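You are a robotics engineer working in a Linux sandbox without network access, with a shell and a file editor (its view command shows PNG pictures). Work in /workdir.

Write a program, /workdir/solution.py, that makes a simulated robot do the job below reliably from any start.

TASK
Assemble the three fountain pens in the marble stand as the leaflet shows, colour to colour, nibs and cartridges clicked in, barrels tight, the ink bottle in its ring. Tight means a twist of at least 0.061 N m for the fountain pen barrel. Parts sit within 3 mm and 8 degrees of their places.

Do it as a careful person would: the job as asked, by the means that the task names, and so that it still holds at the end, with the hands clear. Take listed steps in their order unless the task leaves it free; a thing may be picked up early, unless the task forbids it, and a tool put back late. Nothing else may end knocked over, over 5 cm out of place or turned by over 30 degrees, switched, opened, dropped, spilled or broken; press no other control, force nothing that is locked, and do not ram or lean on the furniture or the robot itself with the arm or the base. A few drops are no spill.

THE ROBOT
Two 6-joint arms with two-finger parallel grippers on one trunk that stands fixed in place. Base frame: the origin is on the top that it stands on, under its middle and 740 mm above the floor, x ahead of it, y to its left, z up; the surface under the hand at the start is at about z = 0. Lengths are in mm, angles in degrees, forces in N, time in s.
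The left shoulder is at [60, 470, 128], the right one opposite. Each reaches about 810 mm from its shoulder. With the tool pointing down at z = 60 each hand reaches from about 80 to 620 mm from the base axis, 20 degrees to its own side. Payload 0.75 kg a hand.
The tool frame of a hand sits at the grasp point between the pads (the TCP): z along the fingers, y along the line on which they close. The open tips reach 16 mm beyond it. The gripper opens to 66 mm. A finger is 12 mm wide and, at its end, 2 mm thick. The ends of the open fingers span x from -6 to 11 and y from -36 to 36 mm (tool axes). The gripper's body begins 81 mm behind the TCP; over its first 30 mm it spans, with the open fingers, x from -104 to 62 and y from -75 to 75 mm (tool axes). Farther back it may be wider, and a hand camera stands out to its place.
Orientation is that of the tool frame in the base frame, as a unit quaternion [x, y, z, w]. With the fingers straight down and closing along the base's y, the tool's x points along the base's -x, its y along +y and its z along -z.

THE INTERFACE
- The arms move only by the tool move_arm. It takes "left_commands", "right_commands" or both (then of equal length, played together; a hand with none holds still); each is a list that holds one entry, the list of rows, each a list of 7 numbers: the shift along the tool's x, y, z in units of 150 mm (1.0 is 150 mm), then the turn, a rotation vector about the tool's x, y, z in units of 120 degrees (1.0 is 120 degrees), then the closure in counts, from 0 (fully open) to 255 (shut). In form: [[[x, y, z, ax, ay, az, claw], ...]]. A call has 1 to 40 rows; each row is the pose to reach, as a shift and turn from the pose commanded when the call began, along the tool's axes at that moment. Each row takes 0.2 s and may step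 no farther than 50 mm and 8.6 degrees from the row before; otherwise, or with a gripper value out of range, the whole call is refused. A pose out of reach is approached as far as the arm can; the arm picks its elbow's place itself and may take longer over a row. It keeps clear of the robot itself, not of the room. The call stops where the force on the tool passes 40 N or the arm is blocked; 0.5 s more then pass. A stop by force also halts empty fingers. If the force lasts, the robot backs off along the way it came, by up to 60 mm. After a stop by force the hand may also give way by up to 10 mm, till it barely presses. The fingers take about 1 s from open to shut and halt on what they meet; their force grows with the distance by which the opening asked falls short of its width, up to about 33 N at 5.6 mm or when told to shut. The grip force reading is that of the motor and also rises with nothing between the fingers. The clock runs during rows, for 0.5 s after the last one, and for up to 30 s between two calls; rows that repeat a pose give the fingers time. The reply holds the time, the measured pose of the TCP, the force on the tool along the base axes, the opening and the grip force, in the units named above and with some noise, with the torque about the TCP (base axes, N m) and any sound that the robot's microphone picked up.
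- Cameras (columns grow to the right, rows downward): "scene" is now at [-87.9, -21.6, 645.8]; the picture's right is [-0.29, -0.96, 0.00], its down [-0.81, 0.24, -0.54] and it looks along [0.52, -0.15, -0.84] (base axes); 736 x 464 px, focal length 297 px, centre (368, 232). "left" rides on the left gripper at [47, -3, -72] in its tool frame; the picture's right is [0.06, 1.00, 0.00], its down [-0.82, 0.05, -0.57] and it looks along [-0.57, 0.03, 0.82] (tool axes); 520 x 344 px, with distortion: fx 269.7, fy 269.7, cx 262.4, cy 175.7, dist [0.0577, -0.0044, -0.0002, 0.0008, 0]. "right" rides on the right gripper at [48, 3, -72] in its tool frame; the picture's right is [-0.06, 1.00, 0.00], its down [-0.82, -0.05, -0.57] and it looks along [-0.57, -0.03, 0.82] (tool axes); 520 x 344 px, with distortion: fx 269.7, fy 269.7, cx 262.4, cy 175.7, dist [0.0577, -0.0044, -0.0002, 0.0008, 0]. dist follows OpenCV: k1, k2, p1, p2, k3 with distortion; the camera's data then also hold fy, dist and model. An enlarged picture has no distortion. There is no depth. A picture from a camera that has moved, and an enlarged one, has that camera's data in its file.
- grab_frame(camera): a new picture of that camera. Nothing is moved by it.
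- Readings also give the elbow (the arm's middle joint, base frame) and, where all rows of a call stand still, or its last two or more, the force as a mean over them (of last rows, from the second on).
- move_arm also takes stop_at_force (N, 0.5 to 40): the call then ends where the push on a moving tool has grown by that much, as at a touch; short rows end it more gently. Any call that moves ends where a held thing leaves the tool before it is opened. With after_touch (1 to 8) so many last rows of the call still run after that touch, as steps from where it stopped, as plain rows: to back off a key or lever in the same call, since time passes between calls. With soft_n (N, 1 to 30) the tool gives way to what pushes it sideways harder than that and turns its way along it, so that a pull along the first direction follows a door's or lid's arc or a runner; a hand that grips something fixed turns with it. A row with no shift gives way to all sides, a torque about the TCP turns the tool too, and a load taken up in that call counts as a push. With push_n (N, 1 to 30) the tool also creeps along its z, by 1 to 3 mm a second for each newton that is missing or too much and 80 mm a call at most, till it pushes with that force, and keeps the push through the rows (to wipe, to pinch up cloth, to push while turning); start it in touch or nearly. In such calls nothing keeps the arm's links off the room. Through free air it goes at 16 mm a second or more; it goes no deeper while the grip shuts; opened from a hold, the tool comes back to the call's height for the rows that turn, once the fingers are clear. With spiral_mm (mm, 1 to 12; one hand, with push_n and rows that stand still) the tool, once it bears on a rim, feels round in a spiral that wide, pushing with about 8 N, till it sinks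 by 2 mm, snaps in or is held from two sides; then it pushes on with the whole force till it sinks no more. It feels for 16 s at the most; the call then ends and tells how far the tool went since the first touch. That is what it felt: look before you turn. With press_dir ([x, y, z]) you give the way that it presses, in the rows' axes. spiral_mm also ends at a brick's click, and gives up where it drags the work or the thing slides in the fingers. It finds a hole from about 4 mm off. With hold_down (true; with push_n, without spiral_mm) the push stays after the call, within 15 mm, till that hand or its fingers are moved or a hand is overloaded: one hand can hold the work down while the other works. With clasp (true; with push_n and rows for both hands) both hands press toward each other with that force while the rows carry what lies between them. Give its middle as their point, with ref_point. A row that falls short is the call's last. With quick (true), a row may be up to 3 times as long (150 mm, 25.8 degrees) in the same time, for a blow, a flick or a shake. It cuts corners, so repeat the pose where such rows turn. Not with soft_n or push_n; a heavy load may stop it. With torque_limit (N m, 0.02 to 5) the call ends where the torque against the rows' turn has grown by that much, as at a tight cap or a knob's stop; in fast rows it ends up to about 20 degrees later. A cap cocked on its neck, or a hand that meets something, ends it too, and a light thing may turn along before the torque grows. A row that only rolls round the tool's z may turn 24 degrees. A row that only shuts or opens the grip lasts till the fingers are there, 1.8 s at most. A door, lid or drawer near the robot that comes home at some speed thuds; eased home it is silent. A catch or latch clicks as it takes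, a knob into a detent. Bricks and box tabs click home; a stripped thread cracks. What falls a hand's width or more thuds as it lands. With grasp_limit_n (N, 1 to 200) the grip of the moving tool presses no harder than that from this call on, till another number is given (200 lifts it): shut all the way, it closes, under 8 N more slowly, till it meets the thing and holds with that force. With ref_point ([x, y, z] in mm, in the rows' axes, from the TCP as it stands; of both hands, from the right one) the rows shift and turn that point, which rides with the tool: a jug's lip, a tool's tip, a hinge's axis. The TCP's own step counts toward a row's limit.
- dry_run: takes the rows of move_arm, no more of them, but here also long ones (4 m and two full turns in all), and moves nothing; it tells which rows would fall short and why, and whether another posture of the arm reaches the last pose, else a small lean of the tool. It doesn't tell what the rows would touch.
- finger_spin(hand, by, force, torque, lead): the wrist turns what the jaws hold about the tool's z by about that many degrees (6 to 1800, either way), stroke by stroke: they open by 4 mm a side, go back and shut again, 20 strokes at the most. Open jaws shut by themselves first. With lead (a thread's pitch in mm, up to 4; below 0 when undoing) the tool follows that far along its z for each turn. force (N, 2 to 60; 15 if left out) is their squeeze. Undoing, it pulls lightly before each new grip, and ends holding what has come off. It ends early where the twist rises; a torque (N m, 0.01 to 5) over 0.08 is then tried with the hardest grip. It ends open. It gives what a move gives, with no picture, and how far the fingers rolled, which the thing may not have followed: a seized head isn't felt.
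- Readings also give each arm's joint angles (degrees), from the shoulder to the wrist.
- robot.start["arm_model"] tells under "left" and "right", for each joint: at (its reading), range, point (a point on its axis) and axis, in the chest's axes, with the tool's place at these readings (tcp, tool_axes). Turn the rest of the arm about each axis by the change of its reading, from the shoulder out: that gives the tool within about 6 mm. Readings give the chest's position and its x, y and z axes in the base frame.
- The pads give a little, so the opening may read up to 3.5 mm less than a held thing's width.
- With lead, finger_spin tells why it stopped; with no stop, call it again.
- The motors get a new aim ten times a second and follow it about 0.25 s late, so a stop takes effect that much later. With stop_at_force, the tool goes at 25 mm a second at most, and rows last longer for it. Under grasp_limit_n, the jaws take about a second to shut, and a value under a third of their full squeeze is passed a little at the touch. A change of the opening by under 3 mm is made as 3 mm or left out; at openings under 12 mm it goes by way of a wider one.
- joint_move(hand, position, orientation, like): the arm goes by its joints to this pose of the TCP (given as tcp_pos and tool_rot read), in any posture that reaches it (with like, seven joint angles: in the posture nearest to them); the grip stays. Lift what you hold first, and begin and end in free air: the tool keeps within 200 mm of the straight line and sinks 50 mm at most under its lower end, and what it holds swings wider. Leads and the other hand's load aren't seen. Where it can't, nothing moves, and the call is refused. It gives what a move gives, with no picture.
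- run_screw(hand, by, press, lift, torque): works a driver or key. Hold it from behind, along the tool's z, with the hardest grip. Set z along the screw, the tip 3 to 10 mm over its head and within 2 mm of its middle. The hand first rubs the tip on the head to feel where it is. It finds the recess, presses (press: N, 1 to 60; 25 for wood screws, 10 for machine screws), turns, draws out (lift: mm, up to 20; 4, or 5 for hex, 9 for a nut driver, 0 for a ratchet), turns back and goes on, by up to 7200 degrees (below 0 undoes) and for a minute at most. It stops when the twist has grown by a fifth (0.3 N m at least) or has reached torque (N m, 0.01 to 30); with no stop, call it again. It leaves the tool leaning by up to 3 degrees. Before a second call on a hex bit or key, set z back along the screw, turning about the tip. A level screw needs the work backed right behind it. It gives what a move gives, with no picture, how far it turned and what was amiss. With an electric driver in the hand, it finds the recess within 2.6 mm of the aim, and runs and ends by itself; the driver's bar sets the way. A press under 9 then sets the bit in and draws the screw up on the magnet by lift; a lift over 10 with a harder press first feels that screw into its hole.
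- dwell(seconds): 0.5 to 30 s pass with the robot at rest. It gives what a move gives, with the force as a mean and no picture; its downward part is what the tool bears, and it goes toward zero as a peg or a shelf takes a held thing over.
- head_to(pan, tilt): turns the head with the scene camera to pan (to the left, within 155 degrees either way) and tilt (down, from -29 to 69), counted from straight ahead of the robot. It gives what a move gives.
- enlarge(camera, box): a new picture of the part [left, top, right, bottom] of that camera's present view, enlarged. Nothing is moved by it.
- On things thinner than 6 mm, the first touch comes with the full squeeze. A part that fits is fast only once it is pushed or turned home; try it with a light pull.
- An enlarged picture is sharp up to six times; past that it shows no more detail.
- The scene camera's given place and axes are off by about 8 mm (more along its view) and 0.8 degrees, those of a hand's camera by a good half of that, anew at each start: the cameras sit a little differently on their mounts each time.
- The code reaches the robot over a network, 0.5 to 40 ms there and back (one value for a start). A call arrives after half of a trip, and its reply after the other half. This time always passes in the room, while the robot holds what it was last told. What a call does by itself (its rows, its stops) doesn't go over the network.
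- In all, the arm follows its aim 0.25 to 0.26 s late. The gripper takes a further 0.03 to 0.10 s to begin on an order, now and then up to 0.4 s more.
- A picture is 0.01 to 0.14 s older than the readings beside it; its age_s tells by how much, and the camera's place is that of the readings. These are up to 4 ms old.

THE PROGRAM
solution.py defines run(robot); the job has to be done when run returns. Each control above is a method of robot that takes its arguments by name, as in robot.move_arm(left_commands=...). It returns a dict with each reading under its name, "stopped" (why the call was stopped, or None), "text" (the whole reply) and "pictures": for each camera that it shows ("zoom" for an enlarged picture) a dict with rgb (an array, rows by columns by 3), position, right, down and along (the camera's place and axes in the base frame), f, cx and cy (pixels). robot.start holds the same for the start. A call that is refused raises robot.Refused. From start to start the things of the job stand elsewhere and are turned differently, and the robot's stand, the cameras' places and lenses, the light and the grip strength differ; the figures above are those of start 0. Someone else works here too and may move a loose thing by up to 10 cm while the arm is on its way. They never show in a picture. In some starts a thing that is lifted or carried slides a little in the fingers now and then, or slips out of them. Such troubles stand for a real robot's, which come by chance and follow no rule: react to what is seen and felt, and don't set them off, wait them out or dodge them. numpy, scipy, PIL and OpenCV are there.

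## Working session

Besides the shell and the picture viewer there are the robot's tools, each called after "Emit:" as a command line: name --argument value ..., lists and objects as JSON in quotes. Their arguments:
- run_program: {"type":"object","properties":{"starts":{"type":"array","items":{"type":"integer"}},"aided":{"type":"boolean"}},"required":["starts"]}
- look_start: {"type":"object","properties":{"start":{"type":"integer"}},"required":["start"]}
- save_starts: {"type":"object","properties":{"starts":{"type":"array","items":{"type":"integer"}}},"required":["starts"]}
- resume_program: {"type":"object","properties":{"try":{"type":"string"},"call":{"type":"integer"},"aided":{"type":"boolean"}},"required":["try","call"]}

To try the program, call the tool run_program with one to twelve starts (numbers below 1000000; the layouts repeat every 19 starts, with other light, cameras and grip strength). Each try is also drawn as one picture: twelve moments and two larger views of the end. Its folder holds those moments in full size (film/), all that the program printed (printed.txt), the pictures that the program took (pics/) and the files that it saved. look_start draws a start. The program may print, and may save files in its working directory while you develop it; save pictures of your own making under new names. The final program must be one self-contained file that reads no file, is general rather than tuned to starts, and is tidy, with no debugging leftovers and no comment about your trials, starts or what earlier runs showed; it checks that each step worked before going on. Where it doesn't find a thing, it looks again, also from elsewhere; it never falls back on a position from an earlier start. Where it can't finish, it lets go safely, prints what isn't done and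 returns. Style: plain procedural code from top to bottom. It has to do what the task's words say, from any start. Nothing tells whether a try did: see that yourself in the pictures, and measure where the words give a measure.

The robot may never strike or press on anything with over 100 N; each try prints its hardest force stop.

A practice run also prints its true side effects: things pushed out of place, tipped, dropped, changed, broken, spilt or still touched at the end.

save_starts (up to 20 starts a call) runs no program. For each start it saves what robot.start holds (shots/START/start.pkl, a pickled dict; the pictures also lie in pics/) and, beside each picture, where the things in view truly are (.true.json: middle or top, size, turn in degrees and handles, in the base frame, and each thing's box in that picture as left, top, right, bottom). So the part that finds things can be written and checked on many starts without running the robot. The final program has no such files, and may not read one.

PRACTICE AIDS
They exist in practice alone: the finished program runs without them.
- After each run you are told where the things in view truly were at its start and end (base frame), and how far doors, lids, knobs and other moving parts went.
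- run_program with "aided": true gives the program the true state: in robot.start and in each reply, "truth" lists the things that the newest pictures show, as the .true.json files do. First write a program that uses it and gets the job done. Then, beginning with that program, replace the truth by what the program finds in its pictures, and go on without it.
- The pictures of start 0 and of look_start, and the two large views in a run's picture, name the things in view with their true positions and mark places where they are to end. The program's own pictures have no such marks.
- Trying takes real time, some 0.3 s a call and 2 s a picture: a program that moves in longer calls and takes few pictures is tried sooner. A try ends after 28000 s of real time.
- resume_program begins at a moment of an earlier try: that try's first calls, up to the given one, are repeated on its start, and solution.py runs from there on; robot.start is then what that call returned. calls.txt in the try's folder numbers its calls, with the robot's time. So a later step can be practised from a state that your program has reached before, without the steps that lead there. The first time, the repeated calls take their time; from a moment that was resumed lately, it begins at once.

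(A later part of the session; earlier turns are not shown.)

```bash
cd /workdir; cat src/a_*.py src/b_*.py src/c_*.py
```

```text
"""Assembles three fountain pens in the marble stand and sets the ink bottle in its ring.

Things are found with the head camera and measured with the hand cameras, by fitting
the outline of a known shape to the edges in a picture. Lengths are in mm, angles in
degrees, and poses are 4 x 4 matrices. A part's origin is the middle of its lower end.
"""
from contextlib import suppress
from itertools import combinations, product

import cv2
import numpy as np
from numpy.linalg import inv, norm
from scipy.optimize import least_squares
from scipy.spatial.transform import Rotation


class Setback(Exception):
    """A step did not work and has to be tried again."""


# ---------------------------------------------------------------- poses

def shift(x=0.0, y=0.0, z=0.0):
    pose = np.eye(4)
    pose[:3, 3] = x, y, z
    return pose


def turn(x=0.0, y=0.0, z=0.0):
    pose = np.eye(4)
    pose[:3, :3] = cv2.Rodrigues(np.radians(np.array([x, y, z], float)))[0]
    return pose


def to_twist(pose):
    """A pose as six numbers: its shift and its rotation vector."""
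    return np.r_[pose[:3, 3], Rotation.from_matrix(pose[:3, :3]).as_rotvec(degrees=True)]


def from_twist(twist):
    return shift(*twist[:3]) @ turn(*twist[3:])


def apply(pose, points):
    return np.asarray(points, float) @ pose[:3, :3].T + pose[:3, 3]


def unit(vectors):
    return vectors / np.maximum(norm(vectors, axis=-1, keepdims=True), 1e-9)


def turn_between(a, b):
    """The shortest turn that takes direction a to direction b."""
    axis = np.cross(a, b)
    return turn(*unit(axis) * np.degrees(np.arctan2(norm(axis), np.dot(a, b))))


def lean_of(pose):
    return np.degrees(np.arccos(np.clip(pose[2, 2], -1, 1)))


def heading_of(vector):
    return np.degrees(np.arctan2(vector[1], vector[0]))


def upright(pose, height, pivot=0.0):
    """A pose set straight at a height, by a turn about a point on its axis."""
    return shift(*apply(pose, (0, 0, pivot))[:2], height) @ turn(z=heading_of(pose[:3, 0]))


def ramp(x, low, high):
    return np.clip((x - low) / (high - low), 0, 1)


# ---------------------------------------------------------------- shapes
# A shape has triangles, which hide what lies behind them, and short pieces of edge:
# point, direction, the two faces' normals, their materials, mark, length.
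# An edge with a mark shows even where it is not part of the silhouette.

RED, BLUE, YELLOW, BRASS, MARBLE, BLACK, WHITE, PLAIN = range(8)
COLOURS = {RED: 'red', BLUE: 'blue', YELLOW: 'yellow'}


def lathe(profile, sides=72, creases=(), ribs=False):
    """A turned or six-sided solid. Profile rows: radius, height, material up to the next row."""
    def ring(radius, height, count):
        angle = (np.arange(count + 1) + 0.5) * 2 * np.pi / count
        radius = radius / np.cos(np.pi / count) if count == 6 else radius
        return np.c_[radius * np.cos(angle), radius * np.sin(angle), np.full(count + 1, height)]

    def add(a, b, normal1, normal2, material1, material2, mark):
        length = norm(b[0] - a[0])
        pieces = max(1, round(length))
        rest = np.tile([material1, material2, mark, length / pieces], (sides, 1))
        for along in (np.arange(pieces) + 0.5) / pieces:
            edges.append(np.c_[a + (b - a) * along, (b - a) / length, normal1, normal2, rest])

    edges, triangles, before = [], [], None
    angle = (np.arange(sides) + 1.0) * 2 * np.pi / sides
    for i, ((r0, z0, material), (r1, z1, _)) in enumerate(zip(profile, profile[1:])):
        normal = unit(np.c_[(z1 - z0) * np.cos(angle), (z1 - z0) * np.sin(angle), np.full(sides, r0 - r1)])
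        low, high = ring(r0, z0, sides), ring(r1, z1, sides)
        if before and r0 > 0:
            add(low[:-1], low[1:], before[0], normal, before[1], material, before[1] != material or i in creases)
        if z1 != z0 and min(r0, r1) > 0:
            add(low[:-1], high[:-1], np.roll(normal, 1, 0), normal, material, material, ribs and z1 > z0)
        low, high = ring(r0, z0, min(sides, 18)), ring(r1, z1, min(sides, 18))
        triangles += [np.stack([low[:-1], low[1:], high[1:]], 1), np.stack([low[:-1], high[1:], high[:-1]], 1)]
        before = normal, material
    return {'edges': np.vstack(edges), 'triangles': np.vstack(triangles)}


def loft(low, high, material):
    """A solid between two rectangles, each given as x from, x to, y from, y to, z."""
    corners = np.array([p for a, b, c, d, z in (low, high) for p in ((a, c, z), (b, c, z), (b, d, z), (a, d, z))], float)
    faces = [(3, 2, 1, 0), (4, 5, 6, 7)] + [(i, (i + 1) % 4, (i + 1) % 4 + 4, i + 4) for i in range(4)]
    normals, edges = {}, []
    for face in faces:
        for i in range(4):
            normals[face[i - 1], face[i]] = unit(np.cross(corners[face[2]] - corners[face[0]], corners[face[3]] - corners[face[1]]))
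    for (i, j), normal in normals.items():
        if i < j:
            side = corners[j] - corners[i]
            pieces = max(1, round(norm(side)))
            edges += [[*(corners[i] + side * along), *unit(side), *normal, *normals[j, i], material, material, 0, norm(side) / pieces]
                      for along in (np.arange(pieces) + 0.5) / pieces]
    return {'edges': np.array(edges), 'triangles': corners[[t for a, b, c, d in faces for t in ((a, b, c), (a, c, d))]]}


def placed(shape, pose):
    edges = shape['edges'].copy()
    edges[:, :3] = apply(pose, edges[:, :3])
    for k in (3, 6, 9):
        edges[:, k:k + 3] = edges[:, k:k + 3] @ pose[:3, :3].T
    return {'edges': edges, 'triangles': apply(pose, shape['triangles'])}


def above(shape, height):
    return {**shape, 'edges': shape['edges'][shape['edges'][:, 2] >= height]}


def joined(shapes):
    return {key: np.vstack([shape[key] for shape in shapes]) for key in ('edges', 'triangles')}


SLAB_TOP = 24.05
SOCKETS = {RED: (-80.2, 5.87), BLUE: (-28.2, 5.87), YELLOW: (23.8, 5.87)}
RING = (81.9, 0.0)

# hold: where the fingers take a part, and width: how thick it is there. home and seat: the height of its lower end at
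# first and at last, and how deep it then sits in something. entry: how far above its seat it meets what takes it.
PARTS = {'cap': {'length': 58, 'middle': 29, 'radius': 9.5, 'hold': 43, 'width': 16.4, 'home': (0, 0), 'seat': (24, 24), 'entry': 24},
         'nib': {'length': 64, 'middle': 46, 'radius': 7.7, 'hold': 52, 'width': 15, 'home': (12, 42), 'seat': (40, 42), 'entry': 42},
         'cartridge': {'length': 38, 'middle': 19, 'radius': 3.6, 'hold': 31, 'width': 7.2, 'home': (18, 14), 'seat': (92, 12), 'entry': 12},
         'barrel': {'length': 77, 'middle': 39, 'radius': 7.7, 'hold': 54, 'width': 15.3, 'home': (18, 14), 'seat': (92, 0), 'entry': 38},
         'bottle': {'length': 53, 'middle': 30, 'radius': 22, 'hold': 46, 'width': 26.4, 'home': (0, 0), 'seat': (24, 8), 'entry': 8}}
CLICKING = ('nib', 'cartridge')


def stand_shape():
    top = SLAB_TOP
    socket = lathe([(13, top, MARBLE), (12.02, top, BRASS), (12.02, 48, BRASS), (10.44, 48, BRASS), (8.62, 46, BRASS), (8.62, top, BRASS)], 6, (2, 3))
    ring = lathe([(27, top, MARBLE), (25.82, top, BRASS), (25.82, 32.07, BRASS), (22.71, 32.07, BRASS), (22.71, top, MARBLE), (21.7, top, MARBLE)])
    pieces = [loft((-117.2, 117.2, -41.55, 41.55, 2.7), (-117.2, 117.2, -41.55, 41.55, top), MARBLE), placed(ring, shift(*RING))]
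    for colour, (x, y) in SOCKETS.items():
        dot = lathe([(8, top + 0.2, MARBLE), (6.95, top + 0.2, colour), (0, top + 0.2, colour)], 36)
        pieces += [placed(socket, shift(x, y)), placed(dot, shift(x, -26.17))]
    return joined(pieces)


def part_shape(kind, c):
    if kind == 'cap':
        return joined([lathe([(0, 0, c), (6.65, 0, c), (8.23, 1.4, c), (8.23, 58, c), (6.5, 58, c)], 6, (3,), True),
                       lathe([(7.3, 58, c), (6.95, 58, c), (5.93, 57, c), (5.93, 40, c)], creases=(1, 2))])
    if kind == 'nib':
        return lathe([(0, 19.8, BLACK), (4.36, 19.8, BLACK), (5.57, 42.2, c), (7.78, 42.2, c), (7.36, 52, c), (5.57, 52, BLACK),
                      (5.57, 62.7, BLACK), (4.85, 64, BLACK), (4.02, 63.2, c), (4.02, 52, c)], creases=(4, 7))
    if kind == 'cartridge':
        return lathe([(0, 0, c), (2.3, 0, c), (3.69, 3.2, c), (3.69, 30.95, WHITE), (3.69, 34.95, c), (3.69, 35.9, c), (3, 38, c), (0, 38, c)], creases=(6,))
    if kind == 'barrel':
        return lathe([(5.8, 0, c), (7.77, 0, BRASS), (7.77, 3, c), (7.69, 51, c), (6.7, 73, c), (4.9, 77, c), (0, 77, c)], creases=(5,))
    return lathe([(0, 0, PLAIN), (20.5, 0, PLAIN), (22, 1.5, PLAIN), (22.3, 9.6, WHITE), (22.3, 27.7, BLACK), (20.55, 31.5, BLACK), (18.6, 35, BLACK),
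                  (13.45, 39, BLACK), (13.45, 51.7, BLACK), (12.1, 53, BLACK), (0, 53, BLACK)])


def finger_section(z):
    """A finger's cut at a tool z: x from, x to, and from how far to how far behind its pad."""
    tip, root = np.array([-1.14, 8.63, -0.11, 2.22]), np.array([-17.48, 17.91, 4.51, 22.38])
    return tip + (root - tip) * (15.94 - z) / 45.94


def finger_shape(width):
    """Both fingers in the tool frame. Only their front part has edges to measure."""
    def finger(z):
        a, b, c, d = finger_section(z)
        return (a, b, width / 2 + c, width / 2 + d, z), (a, b, -width / 2 - d, -width / 2 - c, z)

    return above(joined([loft(root, tip, BLACK) for root, tip in zip(finger(-65), finger(15.94))]), -25)


def new_thing(kind, colour=None, **facts):
    """sunk is how deep a thing sits in something, on what it moves with, fast whether it is to stay there, grip its pose
    in the hand that holds it, and sought where it was looked for in vain."""
    thing = {'kind': kind, 'colour': colour, 'shape': None, 'length': 0, 'seat': (0, 0), 'pose': None, 'sunk': 0, 'on': None,
             'fast': False, 'grip': None, 'sought': [], 'fumbles': 0, 'turned': 0}
    if kind in PARTS:
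        thing.update(PARTS[kind], shape=part_shape(kind, colour), sunk=PARTS[kind]['home'][1])
    return {**thing, **facts}


def lies(part):
    return lean_of(part['pose']) > 30


def name_of(thing):
    return f"{COLOURS.get(thing['colour'], '')} {thing['kind']}".strip()


def put_thing(cell, thing, pose):
    """Gives a thing a new pose; what sits on it goes along."""
    for other in cell['things']:
        if other['on'] is thing:
            put_thing(cell, other, pose @ inv(thing['pose']) @ other['pose'])
    thing['pose'] = pose


def seen_at(cell, thing, pose):
    """Gives a thing the pose in which it was seen; a holder that it stands in has moved with it."""
    if thing['on'] and thing['on']['kind'] == 'holder':
        put_thing(cell, thing['on'], shift(*(pose - thing['pose'])[:3, 3]) @ thing['on']['pose'])
    put_thing(cell, thing, pose)


def target_of(cell, part):
    return cell['stand'] if part['kind'] in ('cap', 'bottle') else cell['pens'][part['colour']]


def seat_of(cell, part):
    """The pose in which a part is to end, but for its turn."""
    target = target_of(cell, part)
    place = SOCKETS.get(part['colour'], RING) if target is cell['stand'] else (0, 0)
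    return target['pose'] @ shift(*place, part['seat'][0] - target['seat'][0])


# ---------------------------------------------------------------- fitting shapes to pictures

NOTHING = np.zeros((0, 3, 3))
WOOD = np.array([0.24, 0.32, 4.8])
STAGES = ((3, False), (2, False), (1, False), (0.6, False), (0.3, True), (0.2, True))
SHARP_STAGES = ((1, True), (0.6, True), (0.4, True), (0.3, True), (0.2, True))


def tones(rgb):
    """Red over green, green over blue, and brightness, as logarithms."""
    log = np.log(cv2.GaussianBlur(rgb.astype(np.float32), (0, 0), 1.0) + 10)
    return np.dstack([log[..., 0] - log[..., 1], log[..., 1] - log[..., 2], log.mean(2)])


def colour_cast(shot):
    """How far a camera and the light shift the tones, told from the wooden top."""
    values = tones(shot['rgb']).reshape(-1, 3)
    wood = values[(np.abs(values - WOOD) < [0.15, 0.18, 0.6]).all(1)]
    return np.median(wood, axis=0) - WOOD if len(wood) > 1000 else np.zeros(3)


def prepare(shot, cast):
    """A picture, with a map for each material of how much every pixel looks like it."""
    rgb = shot['rgb'].astype(np.float32)
    a, b, light = np.moveaxis(tones(rgb) - cast, -1, 0)
    maps = [ramp(a - 0.7 * np.maximum(b, 0), 0.1, 0.55),
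            ramp(-b - 0.3 * a, -0.1, 0.3),
            ramp(b - np.maximum(a - 0.3, 0), 0.4, 0.95),
            ramp(b, 0.1, 0.5),
            ramp(np.hypot(a - 0.03, b - 0.03), 0.35, 0.1),
            ramp(np.hypot(a, b), 0.35, 0.15) * ramp(light, 4.6, 4.0),
            ramp(np.hypot(a - 0.05, b - 0.05), 0.4, 0.15) * ramp(light, 3.9, 4.4)]
    return {'f': shot['f'], 'centre': np.array([shot['cx'], shot['cy']]) - 0.5, 'pose': camera_of(shot),
            'rgb': cv2.GaussianBlur(rgb, (0, 0), 0.7), 'maps': np.stack(maps).astype(np.float32)}


def camera_of(shot):
    u, _, v = np.linalg.svd(np.array([shot['right'], shot['down'], shot['along']]).T)
    pose = shift(*shot['position'])
    pose[:3, :3] = u @ v
    return pose


def pixels(picture, points):
    return points[..., :2] / points[..., 2:] * picture['f'] + picture['centre']


def sample(image, where):
    where = where.astype(np.float32)
    return cv2.remap(image, where[..., 0], where[..., 1], cv2.INTER_LINEAR, borderMode=cv2.BORDER_REPLICATE)


def hidden(points, triangles):
    """Which points lie behind one of the triangles, seen from the origin."""
    a, b, c = triangles.transpose(1, 0, 2)
    volume = (np.cross(a, b) * c).sum(1)
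    a, b, c, volume = (v[volume < -1e-6] for v in (a, b, c, volume))
    u, v, w = points @ np.cross(a, b).T, points @ np.cross(b, c).T, points @ np.cross(c, a).T
    return ((u < 0) & (v < 0) & (w < 0) & ((u + v + w) * 0.994 < volume)).any(1)


def chosen(table, keep):
    return {key: column[keep] for key, column in table.items()}


def outline(shape, pose, blockers):
    """The edge points that a camera at the origin sees of a shape."""
    edges = shape['edges']
    ray = unit(inv(pose)[:3, 3] - edges[:, :3])
    facing1, facing2 = (ray * edges[:, 6:9]).sum(1), (ray * edges[:, 9:12]).sum(1)
    rim = (facing1 > 0) != (facing2 > 0)
    keep = rim | ((edges[:, 14] > 0) & (np.minimum(facing1, facing2) > 0.08))
    edges, ray, rim, first = edges[keep], ray[keep], rim[keep], facing1[keep] > 0
    outward = np.where(rim[:, None], edges[:, 6:9] + edges[:, 9:12], np.cross(edges[:, 6:9], edges[:, 3:6]))
    side = np.cross(ray, edges[:, 3:6])
    seen_length = norm(side, axis=1)
    side = unit(side * np.sign((side * outward).sum(1))[:, None]) @ pose[:3, :3].T
    points = apply(pose, edges[:, :3])
    triangles = np.vstack([apply(pose, shape['triangles']), blockers])
    visible = (points[:, 2] > 20) & (seen_length > 0.15) & ~hidden(points + 0.3 * side * rim[:, None], triangles)
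    return chosen({'point': edges[:, :3], 'normal': unit(side[:, :2]), 'weight': edges[:, 15] * seen_length, 'index': np.flatnonzero(keep),
                   'inner': np.where(first, edges[:, 12], edges[:, 13]).astype(int),
                   'outer': np.where(rim, -1, edges[:, 13]).astype(int)}, visible)


def in_picture(picture, marks, pose, by_material):
    where = pixels(picture, apply(pose, marks['point']))
    keep = ((where > 4) & (where < np.array(picture['rgb'].shape[1::-1]) - 5)).all(1)
    if by_material:
        keep &= (marks['inner'] != marks['outer']) & (marks['inner'] != PLAIN)
    return chosen({**marks, 'pixel': where}, keep)


def edge_strength(picture, marks, reach, fine):
    """How much of an edge there is along each mark's normal, in half pixels out to reach."""
    steps = np.arange(-2 * reach - 3, 2 * reach + 4) / 2
    where = marks['pixel'][:, None] + steps[None, :, None] * marks['normal'][:, None]
    if fine:
        tangent = (marks['normal'][:, ::-1] * [1, -1])[:, None]
        colour = sum(sample(picture['rgb'], where + k * tangent) for k in (-1.5, 0, 1.5)) / 3
        change = colour[:, 4:-2] - colour[:, 2:-4]
        level = np.median(colour.mean(2), axis=1, keepdims=True) + 30
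        return 6 * np.sqrt(0.3 * change.mean(2) ** 2 + 2 * change.var(2)) / level
    strength = np.zeros((len(where), 4 * reach + 1), np.float32)
    for material in range(PLAIN):
        sign = ((marks['inner'] == material) * 1.0 - (marks['outer'] == material)) / np.where(marks['outer'] >= 0, 2, 1)
        if sign.any():
            likeness = sample(picture['maps'][material], where[sign != 0])
            strength[sign != 0] += (likeness[:, :-6] - likeness[:, 6:]) * sign[sign != 0, None]
    return strength


def find_edges(picture, marks, reach, fine):
    """Adds to the marks where the nearest clear edge lies, and how clear it is."""
    strength = edge_strength(picture, marks, reach, fine)
    steps = np.arange(-2 * reach, 2 * reach + 1) / 2
    peak = np.zeros(strength.shape, bool)
    peak[:, 1:-1] = (strength[:, 1:-1] >= strength[:, :-2]) & (strength[:, 1:-1] > strength[:, 2:])
    score = np.where(peak, np.minimum(strength, 0.7) * np.exp(-0.7 * (steps / reach) ** 2), 0)
    rows, best = np.arange(len(score)), np.clip(score.argmax(1), 1, len(steps) - 2)
    a, b, c = (strength[rows, best + k] for k in (-1, 0, 1))
    offset = steps[best] + 0.5 * np.clip(0.5 * (a - c) / np.minimum(a - 2 * b + c, -1e-6), -0.5, 0.5)
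    return {**marks, 'aim': (marks['pixel'] * marks['normal']).sum(1) + offset, 'clear': ramp(score[rows, best], 0.07, 0.3)}


def misfit(picture, marks, pose):
    """The marks' distances from their edges, and how a twist of the pose changes them."""
    points = apply(pose, marks['point'])
    normal, depth = marks['normal'], points[:, 2:]
    slope = np.c_[normal, -(normal * points[:, :2] / depth).sum(1)] * picture['f'] / depth @ pose[:3, :3]
    return marks['aim'] - (pixels(picture, points) * normal).sum(1), np.c_[slope, np.radians(np.cross(marks['point'], slope))]


def colour_score(picture, marks, offsets, stride):
    """How well the marks' materials end at their edges, for each offset in the picture."""
    score = np.zeros(len(offsets))
    for material in set(marks['inner']) - {PLAIN}:
        some = chosen(marks, (marks['inner'] == material) & (marks['outer'] != material))
        if len(some['point']):
            where, across = some['pixel'][:, None] + offsets, max(2, stride) * some['normal'][:, None]
            score += some['weight'] @ (sample(picture['maps'][material], where - across) - sample(picture['maps'][material], where + across))
    return score / max(marks['weight'] @ ((marks['inner'] != PLAIN) & (marks['outer'] != marks['inner'])), 1)


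def edge_score(picture, marks, offsets, stride):
    """How well the marks lie along edges of any kind, for each offset in the picture."""
    log = np.log(picture['rgb'] + 30)
    log -= 0.6 * log.mean(2, keepdims=True)
    dx, dy = cv2.Sobel(log, -1, 1, 0), cv2.Sobel(log, -1, 0, 1)
    tensor = cv2.GaussianBlur(np.dstack([(dx * dx - dy * dy).sum(2), 2 * (dx * dy).sum(2)]), (0, 0), 0.6 * stride) * stride
    x, y = marks['normal'].T
    along = (sample(tensor, marks['pixel'][:, None] + offsets) * np.c_[x * x - y * y, 2 * x * y][:, None]).sum(2)
    return marks['weight'] @ (along / (np.abs(along) + 0.1)) / marks['weight'].sum()


def slide_onto(picture, shape, pose, blockers, reach, by_edges=False):
    """Slides a shape across the picture, by up to reach pixels, to where it fits best. Also gives how well."""
    marks = in_picture(picture, outline(shape, pose, blockers), pose, not by_edges)
    if len(marks['point']) < 10:
        return pose, 0.0
    stride = max(1.5, reach / 22)
    steps = np.arange(-reach, reach + 1, stride)
    offsets = np.stack(np.meshgrid(steps, steps), -1).reshape(-1, 2)
    marks = chosen(marks, slice(None, None, 1 + len(marks['point']) // 400))
    score = colour_score(picture, marks, offsets, stride)
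    if by_edges:
        score = 0.3 * score + edge_score(picture, marks, offsets, stride)
    middle = apply(pose, marks['point'].mean(0))
    middle = middle / middle[2]
    best = (score * (1 - 0.15 * (norm(offsets, axis=1) / reach) ** 2)).argmax()
    return turn_between(middle, middle + np.r_[offsets[best] / picture['f'], 0]) @ pose, score[best]


def colours_agree(picture, shape, pose, blockers):
    """Whether a shape's coloured faces do not plainly show another part's colour. Glare makes them grey."""
    marks = in_picture(picture, outline(shape, pose, blockers), pose, False)
    marks = chosen(marks, marks['inner'] <= YELLOW)
    if len(set(marks['inner'])) != 1:
        return True
    inside = (marks['pixel'] - 0.8 * picture['f'] / norm(pose[:3, 3]) * marks['normal'])[None]
    shares = [sample(picture['maps'][colour], inside).mean() for colour in COLOURS]
    return max(shares) < 0.3 or np.argmax(shares) == marks['inner'][0]


def fit(views, expected, spread, start, stages=STAGES):
    """Fits one pose, in the camera's frame, to views of (picture, shape, blockers).

    spread is the covariance of the twist from the expected pose. Returns the pose, its
    covariance, and the share and length of the outline that lies on edges.
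    """
    pose, prior = start, inv(spread)
    information, on_edge, length = prior, 0.0, 0.0
    for reach_mm, fine in stages:
        found = []
        for picture, shape, blockers in views:
            marks = in_picture(picture, outline(shape, pose, blockers), pose, not fine)
            if len(marks['point']):
                depth = np.median(apply(pose, marks['point'])[:, 2])
                reach = max(2 if fine else 3, round(reach_mm * picture['f'] / depth))
                found.append((picture, find_edges(picture, marks, reach, fine), reach))
        for tolerance in (0.6, 0.4, 0.3, 0.25):
            information, pull, on_edge, length = prior.copy(), -prior @ to_twist(inv(expected) @ pose), 0.0, 0.0
            for picture, marks, reach in found:
                miss, slope = misfit(picture, marks, pose)
                scale = max(0.5, reach * tolerance)
                weight = 0.25 * marks['clear'] * marks['weight'] / (scale + miss ** 2 / scale) ** 2
                information += slope.T @ (slope * weight[:, None])
                pull += slope.T @ (weight * miss)
                on_edge += marks['weight'] @ ((np.abs(miss) < max(1.0, 0.35 * reach)) & (marks['clear'] > 0.3))
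                length += marks['weight'].sum()
            pose = pose @ from_twist(np.linalg.solve(information, pull))
    return {'pose': pose, 'spread': inv(information), 'match': on_edge / max(length, 1e-6), 'length': length}
```

```bash
cd /workdir; cat src/d_*.py src/e_*.py
```

```text
# ---------------------------------------------------------------- the arms
# The readings come from the motors. An arm's 'error' holds what truly has to be added
# to its six joints and to its shoulder's place.

UPPER_ARM, UPPER_ARM_BEND, FOREARM, HAND = 305.85, 11.227, 300.0, 199.7
JOINT_RANGE = np.array([[-165, -95, 12, -160, 14, -168], [165, 66, 170, 160, 121, 168]])
STIFFNESS = np.array([43, 265, 227, 10, 37, 10.4])  # N m per radian


def new_arm(name, start):
    side = 1 if name == 'left' else -1
    arm = {'name': name, 'side': side, 'shoulder': np.array([60.0, 470.0 * side, 128.0]), 'claw': 0, 'load': None,
           'error': np.zeros(9), 'ready': False, 'tried': []}
    arm['aim'] = read_pose(start, arm)
    arm['mount'] = arm['stated_mount'] = inv(arm['aim']) @ camera_of(start['pictures'][name])
    return arm


def links(arm, q):
    """Elbow, wrist and tool pose at these joint angles."""
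    base = shift(*arm['shoulder']) @ turn(z=q[0])
    elbow = base @ turn(y=q[1] + UPPER_ARM_BEND) @ shift(z=UPPER_ARM)
    wrist = elbow @ turn(y=q[2] - UPPER_ARM_BEND) @ shift(z=FOREARM)
    return elbow[:3, 3], wrist[:3, 3], wrist @ turn(z=q[3]) @ turn(y=q[4]) @ turn(z=q[5]) @ shift(z=HAND)


def joints(arm, pose):
    """Joint angles for a tool pose; beyond reach, those of the stretched arm."""
    x, y, z = pose[:3, 3] - HAND * pose[:3, 2] - arm['shoulder']
    span = np.sqrt(x * x + y * y + z * z)
    heading, slope = np.degrees(np.arctan2([y, np.hypot(x, y)], [x, z]))
    excess = UPPER_ARM ** 2 - FOREARM ** 2
    raised, lowered = np.degrees(np.arccos(np.clip([(span ** 2 + excess) / (2 * UPPER_ARM * span), (span ** 2 - excess) / (2 * FOREARM * span)], -1, 1)))
    m = (turn(z=heading) @ turn(y=slope + lowered))[:3, :3].T @ pose[:3, :3]
    wrist = np.degrees([np.arctan2(m[1, 2], m[0, 2]), np.arccos(np.clip(m[2, 2], -1, 1)), np.arctan2(m[2, 1], -m[2, 0])])
    return np.r_[heading, slope - raised - UPPER_ARM_BEND, raised + lowered + UPPER_ARM_BEND, wrist]


def true_pose(arm, q, error):
    return shift(*error[6:]) @ links(arm, q + error[:6])[2]


def joints_for(arm, pose):
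    """The joint readings at which the tool truly has a pose."""
    return joints(arm, shift(*-arm['error'][6:]) @ pose) - arm['error'][:6]


def reserve(arm, pose):
    """How many degrees a pose leaves to the nearest joint limit; below zero it is out of reach."""
    q = joints_for(arm, pose)
    return min((q - JOINT_RANGE[0]).min(), (JOINT_RANGE[1] - q).min(), q[2] - UPPER_ARM_BEND - 14)


def read_pose(readings, arm):
    pose = shift(*readings[arm['name'] + '_tcp_pos'])
    pose[:3, :3] = Rotation.from_quat(readings[arm['name'] + '_tool_rot']).as_matrix()
    return pose


def present_joints(cell, arm):
    return joints(arm, read_pose(cell['now'], arm))


def tool_pose(cell, arm):
    return true_pose(arm, present_joints(cell, arm), arm['error'])


def opening(cell, arm):
    return cell['now'][arm['name'] + '_width']


def holds(cell, arm):
    return opening(cell, arm) > 0.45 * arm['load']['width']


def command(cell, control, **arguments):
    """Works a control and keeps its readings. A snap means that the part in the hand has clicked in."""
    cell['now'] = getattr(cell['robot'], control)(**arguments)
    if any(line.startswith('heard') and 'snap' in line for line in cell['now']['text'].splitlines()):
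        for arm in cell['arms']:
            if arm['load'] and arm['load']['kind'] in CLICKING:
                arm['load']['fast'] = True
    return cell['now']


def play(cell, arm, aims, **options):
    """Sends the tool through these commanded poses."""
    while aims:
        rows = [to_twist(inv(arm['aim']) @ aim) / [150, 150, 150, 120, 120, 120] for aim in aims[:40]]
        count = next((k for k, row in enumerate(rows) if norm(row[3:]) > 1.4), len(rows))
        reply = command(cell, 'move_arm', **{arm['name'] + '_commands': [[[*map(float, row), arm['claw']] for row in rows[:count]]]}, **options)
        if reply['stopped'] or 'out of reach' in reply['text']:
            arm['aim'] = resting_aim(cell, arm)
            raise Setback(f"the {arm['name']} arm stopped: {reply['stopped'] or 'out of reach'}")
        arm['aim'], aims = aims[count - 1], aims[count:]
        if arm['load'] and not holds(cell, arm):
            raise Setback('it left the fingers')


def straight(start, end, stride):
    way = to_twist(inv(start) @ end)
    count = int(max(norm(way[:3]) / stride, norm(way[3:]) / 6)) + 1
    return [start @ from_twist(way * k / count) for k in range(1, count + 1)]


def friction_band(arm, q):
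    """The least and the greatest lead of the command over each joint that leave it at rest."""
    _, wrist, tool = links(arm, q)
    reach = norm(((wrist + tool[:3, 3]) / 2 - arm['shoulder'])[:2])
    return np.array([[-0.08, 0.35 - 0.0045 * reach, -0.75, -0.1, -0.15, -0.1], [0.08, 0.38 - 0.0016 * reach, -0.2, 0.1, 0.1, 0.15]])


def follow(cell, arm, path, settle=0):
    """Takes the tool through true poses, leading each joint by what its friction and load hold back, and waits so many rows."""
    q = present_joints(cell, arm)
    lead, aims = joints(arm, arm['aim']) - q, [arm['aim']]
    for k, pose in enumerate(path):
        goal = joints_for(arm, pose)
        low, high = friction_band(arm, goal)
        edge = np.where(goal > q, high, low)
        short = (edge - lead) * (goal - q) > 0
        lead = lead + (edge - lead) * np.where(short, ramp(np.abs(goal - q), 0.02, 0.12), 0.4)
        for aim in [q + lead] * (k == 0 and len(path) > 1) + [goal + lead]:
            aims += straight(aims[-1], links(arm, aim)[2], 45)
        q = goal
    play(cell, arm, aims[1:] + aims[-1:] * settle)


def move(cell, arm, pose, stride=10):
    follow(cell, arm, straight(tool_pose(cell, arm), pose, stride))


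def resting_aim(cell, arm):
    """The commanded pose that leaves the arm where it is."""
    q = present_joints(cell, arm)
    return links(arm, q + friction_band(arm, q).mean(0))[2]


def relax(cell, arm):
    """Takes off whatever the arm presses or pulls with."""
    play(cell, arm, straight(arm['aim'], resting_aim(cell, arm), 10))


def press(cell, arm, pose, point, force):
    """Holds the tool at a true pose while one of its points pushes with a force, given in N along the base axes."""
    q = joints_for(arm, pose)
    levers = np.array([apply(links(arm, q + e)[2], point) - apply(links(arm, q - e)[2], point) for e in np.eye(6)]) / np.radians(2000)
    give = np.degrees(levers @ force / STIFFNESS)
    low, high = friction_band(arm, q)
    lead = give + low + (high - low) * ramp(give, -0.1, 0.1)
    play(cell, arm, straight(arm['aim'], links(arm, q + lead)[2], 3))


def lack(cell, arm, pose, point=(0, 0, 0)):
    """How far a point of the tool still is from where a tool pose would have it, along the base axes."""
    return apply(pose, point) - apply(tool_pose(cell, arm), point)


def creep(cell, arm, end, way, point=(0, 0, 0)):
    """Goes straight to a pose in small steps, from a way (a vector) short of it, and aims off by what a point of the tool
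    has missed so far. Ends early where the tool is held up. Gives the distance that is left."""
    trim, along = np.zeros(3), unit(way)
    for share in np.linspace(1, 0, int(norm(way) / 3.2) + 2)[1:]:
        pose = shift(*-share * way) @ end
        move(cell, arm, shift(*trim) @ pose, 2)
        miss = lack(cell, arm, pose, point)
        trim = np.clip(trim + 0.5 * miss, -3, 3)
        if miss @ along > 5.5:
            break
    return lack(cell, arm, end, point) @ along


def set_jaws(cell, arm, width, **options):
    arm['claw'] = int(np.clip(255 * (1 - width / 66), 0, 255))
    play(cell, arm, [arm['aim']], **options)
    return opening(cell, arm)


def jump(cell, arm, aim):
    """Goes to a commanded pose by the joints, which also makes the commanded pose known again."""
    like = np.insert(joints(arm, aim) * [-arm['side'], 1, 1, -arm['side'], 1, -arm['side']], 2, 0)
    with suppress(cell['robot'].Refused):
        command(cell, 'joint_move', hand=arm['name'], position=aim[:3, 3].tolist(),
                orientation=Rotation.from_matrix(aim[:3, :3]).as_quat().tolist(), like=like.tolist())
        arm['aim'] = aim


# ---------------------------------------------------------------- looking with the hands

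HAND_F, HAND_CENTRE, HAND_SIZE = 272.0, np.array([262.4, 175.7]), np.array([520.0, 344.0])


def zoom_on(cell, camera, low, high, size):
    """An enlarged picture that holds the box from low to high, at most six times enlarged."""
    part = size * np.clip(((high - low) / size).max(), 1 / 6, 1)
    corner = np.clip((low + high - part) / 2, 0, size - part)
    return prepare(cell['robot'].enlarge(camera=camera, box=[*map(float, corner), *map(float, corner + part)])['pictures']['zoom'], cell['cast'][camera])


def hand_picture(cell, arm, points, margin):
    """A picture of these points in the camera's frame, with a margin in mm around them."""
    depth = np.maximum(points[:, 2:], 30)
    where, margin = points[:, :2] / depth * HAND_F + HAND_CENTRE, margin / depth * HAND_F
    low, high = np.clip((where - margin).min(0), 0, HAND_SIZE), np.clip((where + margin).max(0), 0, HAND_SIZE)
    return zoom_on(cell, arm['name'], low, high, HAND_SIZE)


def find_mount(cell, arm):
    """Finds where the camera sits on the hand from how the fingers look at several openings. Tells whether that worked."""
    views = []
    for width in (66, 40, 18):
        shape = finger_shape(set_jaws(cell, arm, width))
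        for points in (shape['edges'][:, :3], shape['edges'][shape['edges'][:, 2] > 0, :3]):
            views.append((hand_picture(cell, arm, apply(inv(arm['mount']), points), 8), shape, NOTHING))
    expected = inv(arm['stated_mount'])
    lever = twist_map(arm['stated_mount'])
    spread = lever @ np.diag(np.array([4, 4, 10, 0.5, 0.5, 0.5]) ** 2) @ lever.T
    for down, along in product((0, -6, 6), (0, 12, -12)):
        result = fit(views, expected, spread, shift(0, down, along) @ expected, ((8, False), (6, False), (4, False)) + STAGES)
        if result['match'] > 0.8:
            arm['mount'] = inv(result['pose'])
            return True
    return False


def twist_map(pose):
    """Takes a small twist in a pose's own frame to the frame that the pose is given in."""
    rotation = pose[:3, :3]
    return np.block([[rotation, np.radians(np.cross(pose[:3, 3], rotation.T).T)], [np.zeros((3, 3)), rotation]])


def in_the_way(cell, arm, tool, but):
    """Triangles, in the camera's frame, of the fingers and of the things near its view."""
    found = [apply(inv(arm['mount']), finger_shape(opening(cell, arm) - 1.5)['triangles'])]
    for thing in cell['things']:
        if thing is not but and thing['shape'] and thing['pose'] is not None:
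            pose = inv(arm['mount']) @ (thing['grip'] if thing is arm['load'] else inv(tool) @ thing['pose'])
            if pose[2, 3] > 20 and norm(pose[:3, 3]) < 400:
                found.append(apply(pose, thing['shape']['triangles']))
    return np.vstack(found)


def best_fit(picture, shape, expected, spread, blockers, reach, size):
    """The best of the fits from several starts, and from further ones while none fits well."""
    by_colour = tuple((mm, False) for mm in (8, 5) if mm < size / 20) + STAGES
    turns = [turn(z=yaw) for yaw in ((-22, -7, 8, 23) if spread[5, 5] > 15 ** 2 else (0,))]
    further = [from_twist(sign * column) for column in np.linalg.cholesky(spread).T[2:] for sign in (-1.3, 1.3)] * int(size < 150)
    best = {'match': -1}
    for k, (offset, by_edges) in enumerate(list(product(turns, (False, True))) + list(product(further, [True]))):
        if k < 2 * len(turns) or best['match'] < 0.72:
            start = slide_onto(picture, shape, expected @ offset, blockers, reach, by_edges)[0]
            result = fit([(picture, shape, blockers)], expected, spread, start, SHARP_STAGES if by_edges else by_colour)
            best = max(best, result, key=lambda entry: entry['match'])
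    return best


def measure(cell, arm, shape, expected, spread, blockers):
    """Fits a shape in the hand camera's frame, enlarging further while that helps."""
    points = outline(shape, expected, NOTHING)['point']
    if len(points) < 10:
        return {'match': 0}
    lever = twist_map(inv(shift(*points.mean(0))))[:3]
    doubt = 2.5 * np.sqrt(np.linalg.eigvalsh(lever @ spread @ lever.T)[-1]) + 1
    picture = hand_picture(cell, arm, apply(expected, points), doubt)
    size, depth = np.ptp(points, axis=0).max(), max(apply(expected, points.mean(0))[2], 30)
    result = best_fit(picture, shape, expected, spread, blockers, doubt * picture['f'] / depth, size)
    if doubt > 0.3 * size and picture['f'] < 4 * HAND_F:
        closer = hand_picture(cell, arm, apply(result['pose'], points), 4)
        starts = result['pose'], slide_onto(closer, shape, result['pose'], blockers, 3 * closer['f'] / depth, True)[0]
        sharper = max((fit([(closer, shape, blockers)], expected, spread, start, SHARP_STAGES) for start in starts), key=lambda entry: entry['match'])
        if sharper['match'] > result['match'] - 0.2:
            picture, result = closer, sharper
    if not colours_agree(picture, shape, result['pose'], blockers):
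        return {'match': 0}
    return {**result, 'joints': joints(arm, picture['pose'] @ inv(arm['stated_mount']))}


def support(result):
    """The length of outline that speaks for a fit, less the length that speaks against it."""
    return (2 * result['match'] - 1) * result['length']


def look(cell, arm, thing, doubt, guesses=()):
    """Measures a thing that is not in the hand. doubt is how far it may be off, along and about its own axes."""
    tool = tool_pose(cell, arm)
    shape, spread, blockers = above(thing['shape'], thing['sunk']), np.diag(np.square(doubt)), in_the_way(cell, arm, tool, thing)
    results = [measure(cell, arm, shape, inv(tool @ arm['mount']) @ pose, spread, blockers) for pose in (thing['pose'], *guesses)]
    result = max((result for result in results if result['match'] >= 0.45), key=support, default=None)
    if result is None:
        cell['missing'] = thing
        thing['sought'].append(thing['pose'])
        raise Setback(f'the {name_of(thing)} is not where it was')
    seen_at(cell, thing, true_pose(arm, result['joints'], arm['error']) @ arm['mount'] @ result['pose'])
    return result


def look_at_load(cell, arm):
    """Measures how the held part sits in the fingers, and searches farther where it has slid or swung."""
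    part, best = arm['load'], {'match': 0}
    blockers = apply(inv(arm['mount']), finger_shape(opening(cell, arm) - 1.5)['triangles'])
    lever, before = twist_map(inv(shift(z=-10) @ part['grip'])), part['grip']
    near, far = (2, 0.5, 2, 1.5, 4, 2), (5, 0.5, 7, 1.5, 10, 3)
    for good, doubt, swing in [(1, near, 0), (0.78, far, 0)] + [(0.6, far, swing) for swing in (20, -20, 40, -40, 60, -60)]:
        if best['match'] < good:
            expected = inv(arm['mount']) @ shift(z=10) @ turn(y=swing) @ shift(z=-10) @ before
            result = measure(cell, arm, part['shape'], expected, lever @ np.diag(np.square(doubt)) @ lever.T, blockers)
            best = max(best, result, key=lambda entry: entry['match'])
    if best['match'] < 0.45:
        raise Setback('it does not sit in the fingers as it did')
    part['grip'] = arm['mount'] @ best['pose']
    if lean_of(inv(before) @ part['grip']) > 10:
        raise Setback('it has swung in the fingers')
```

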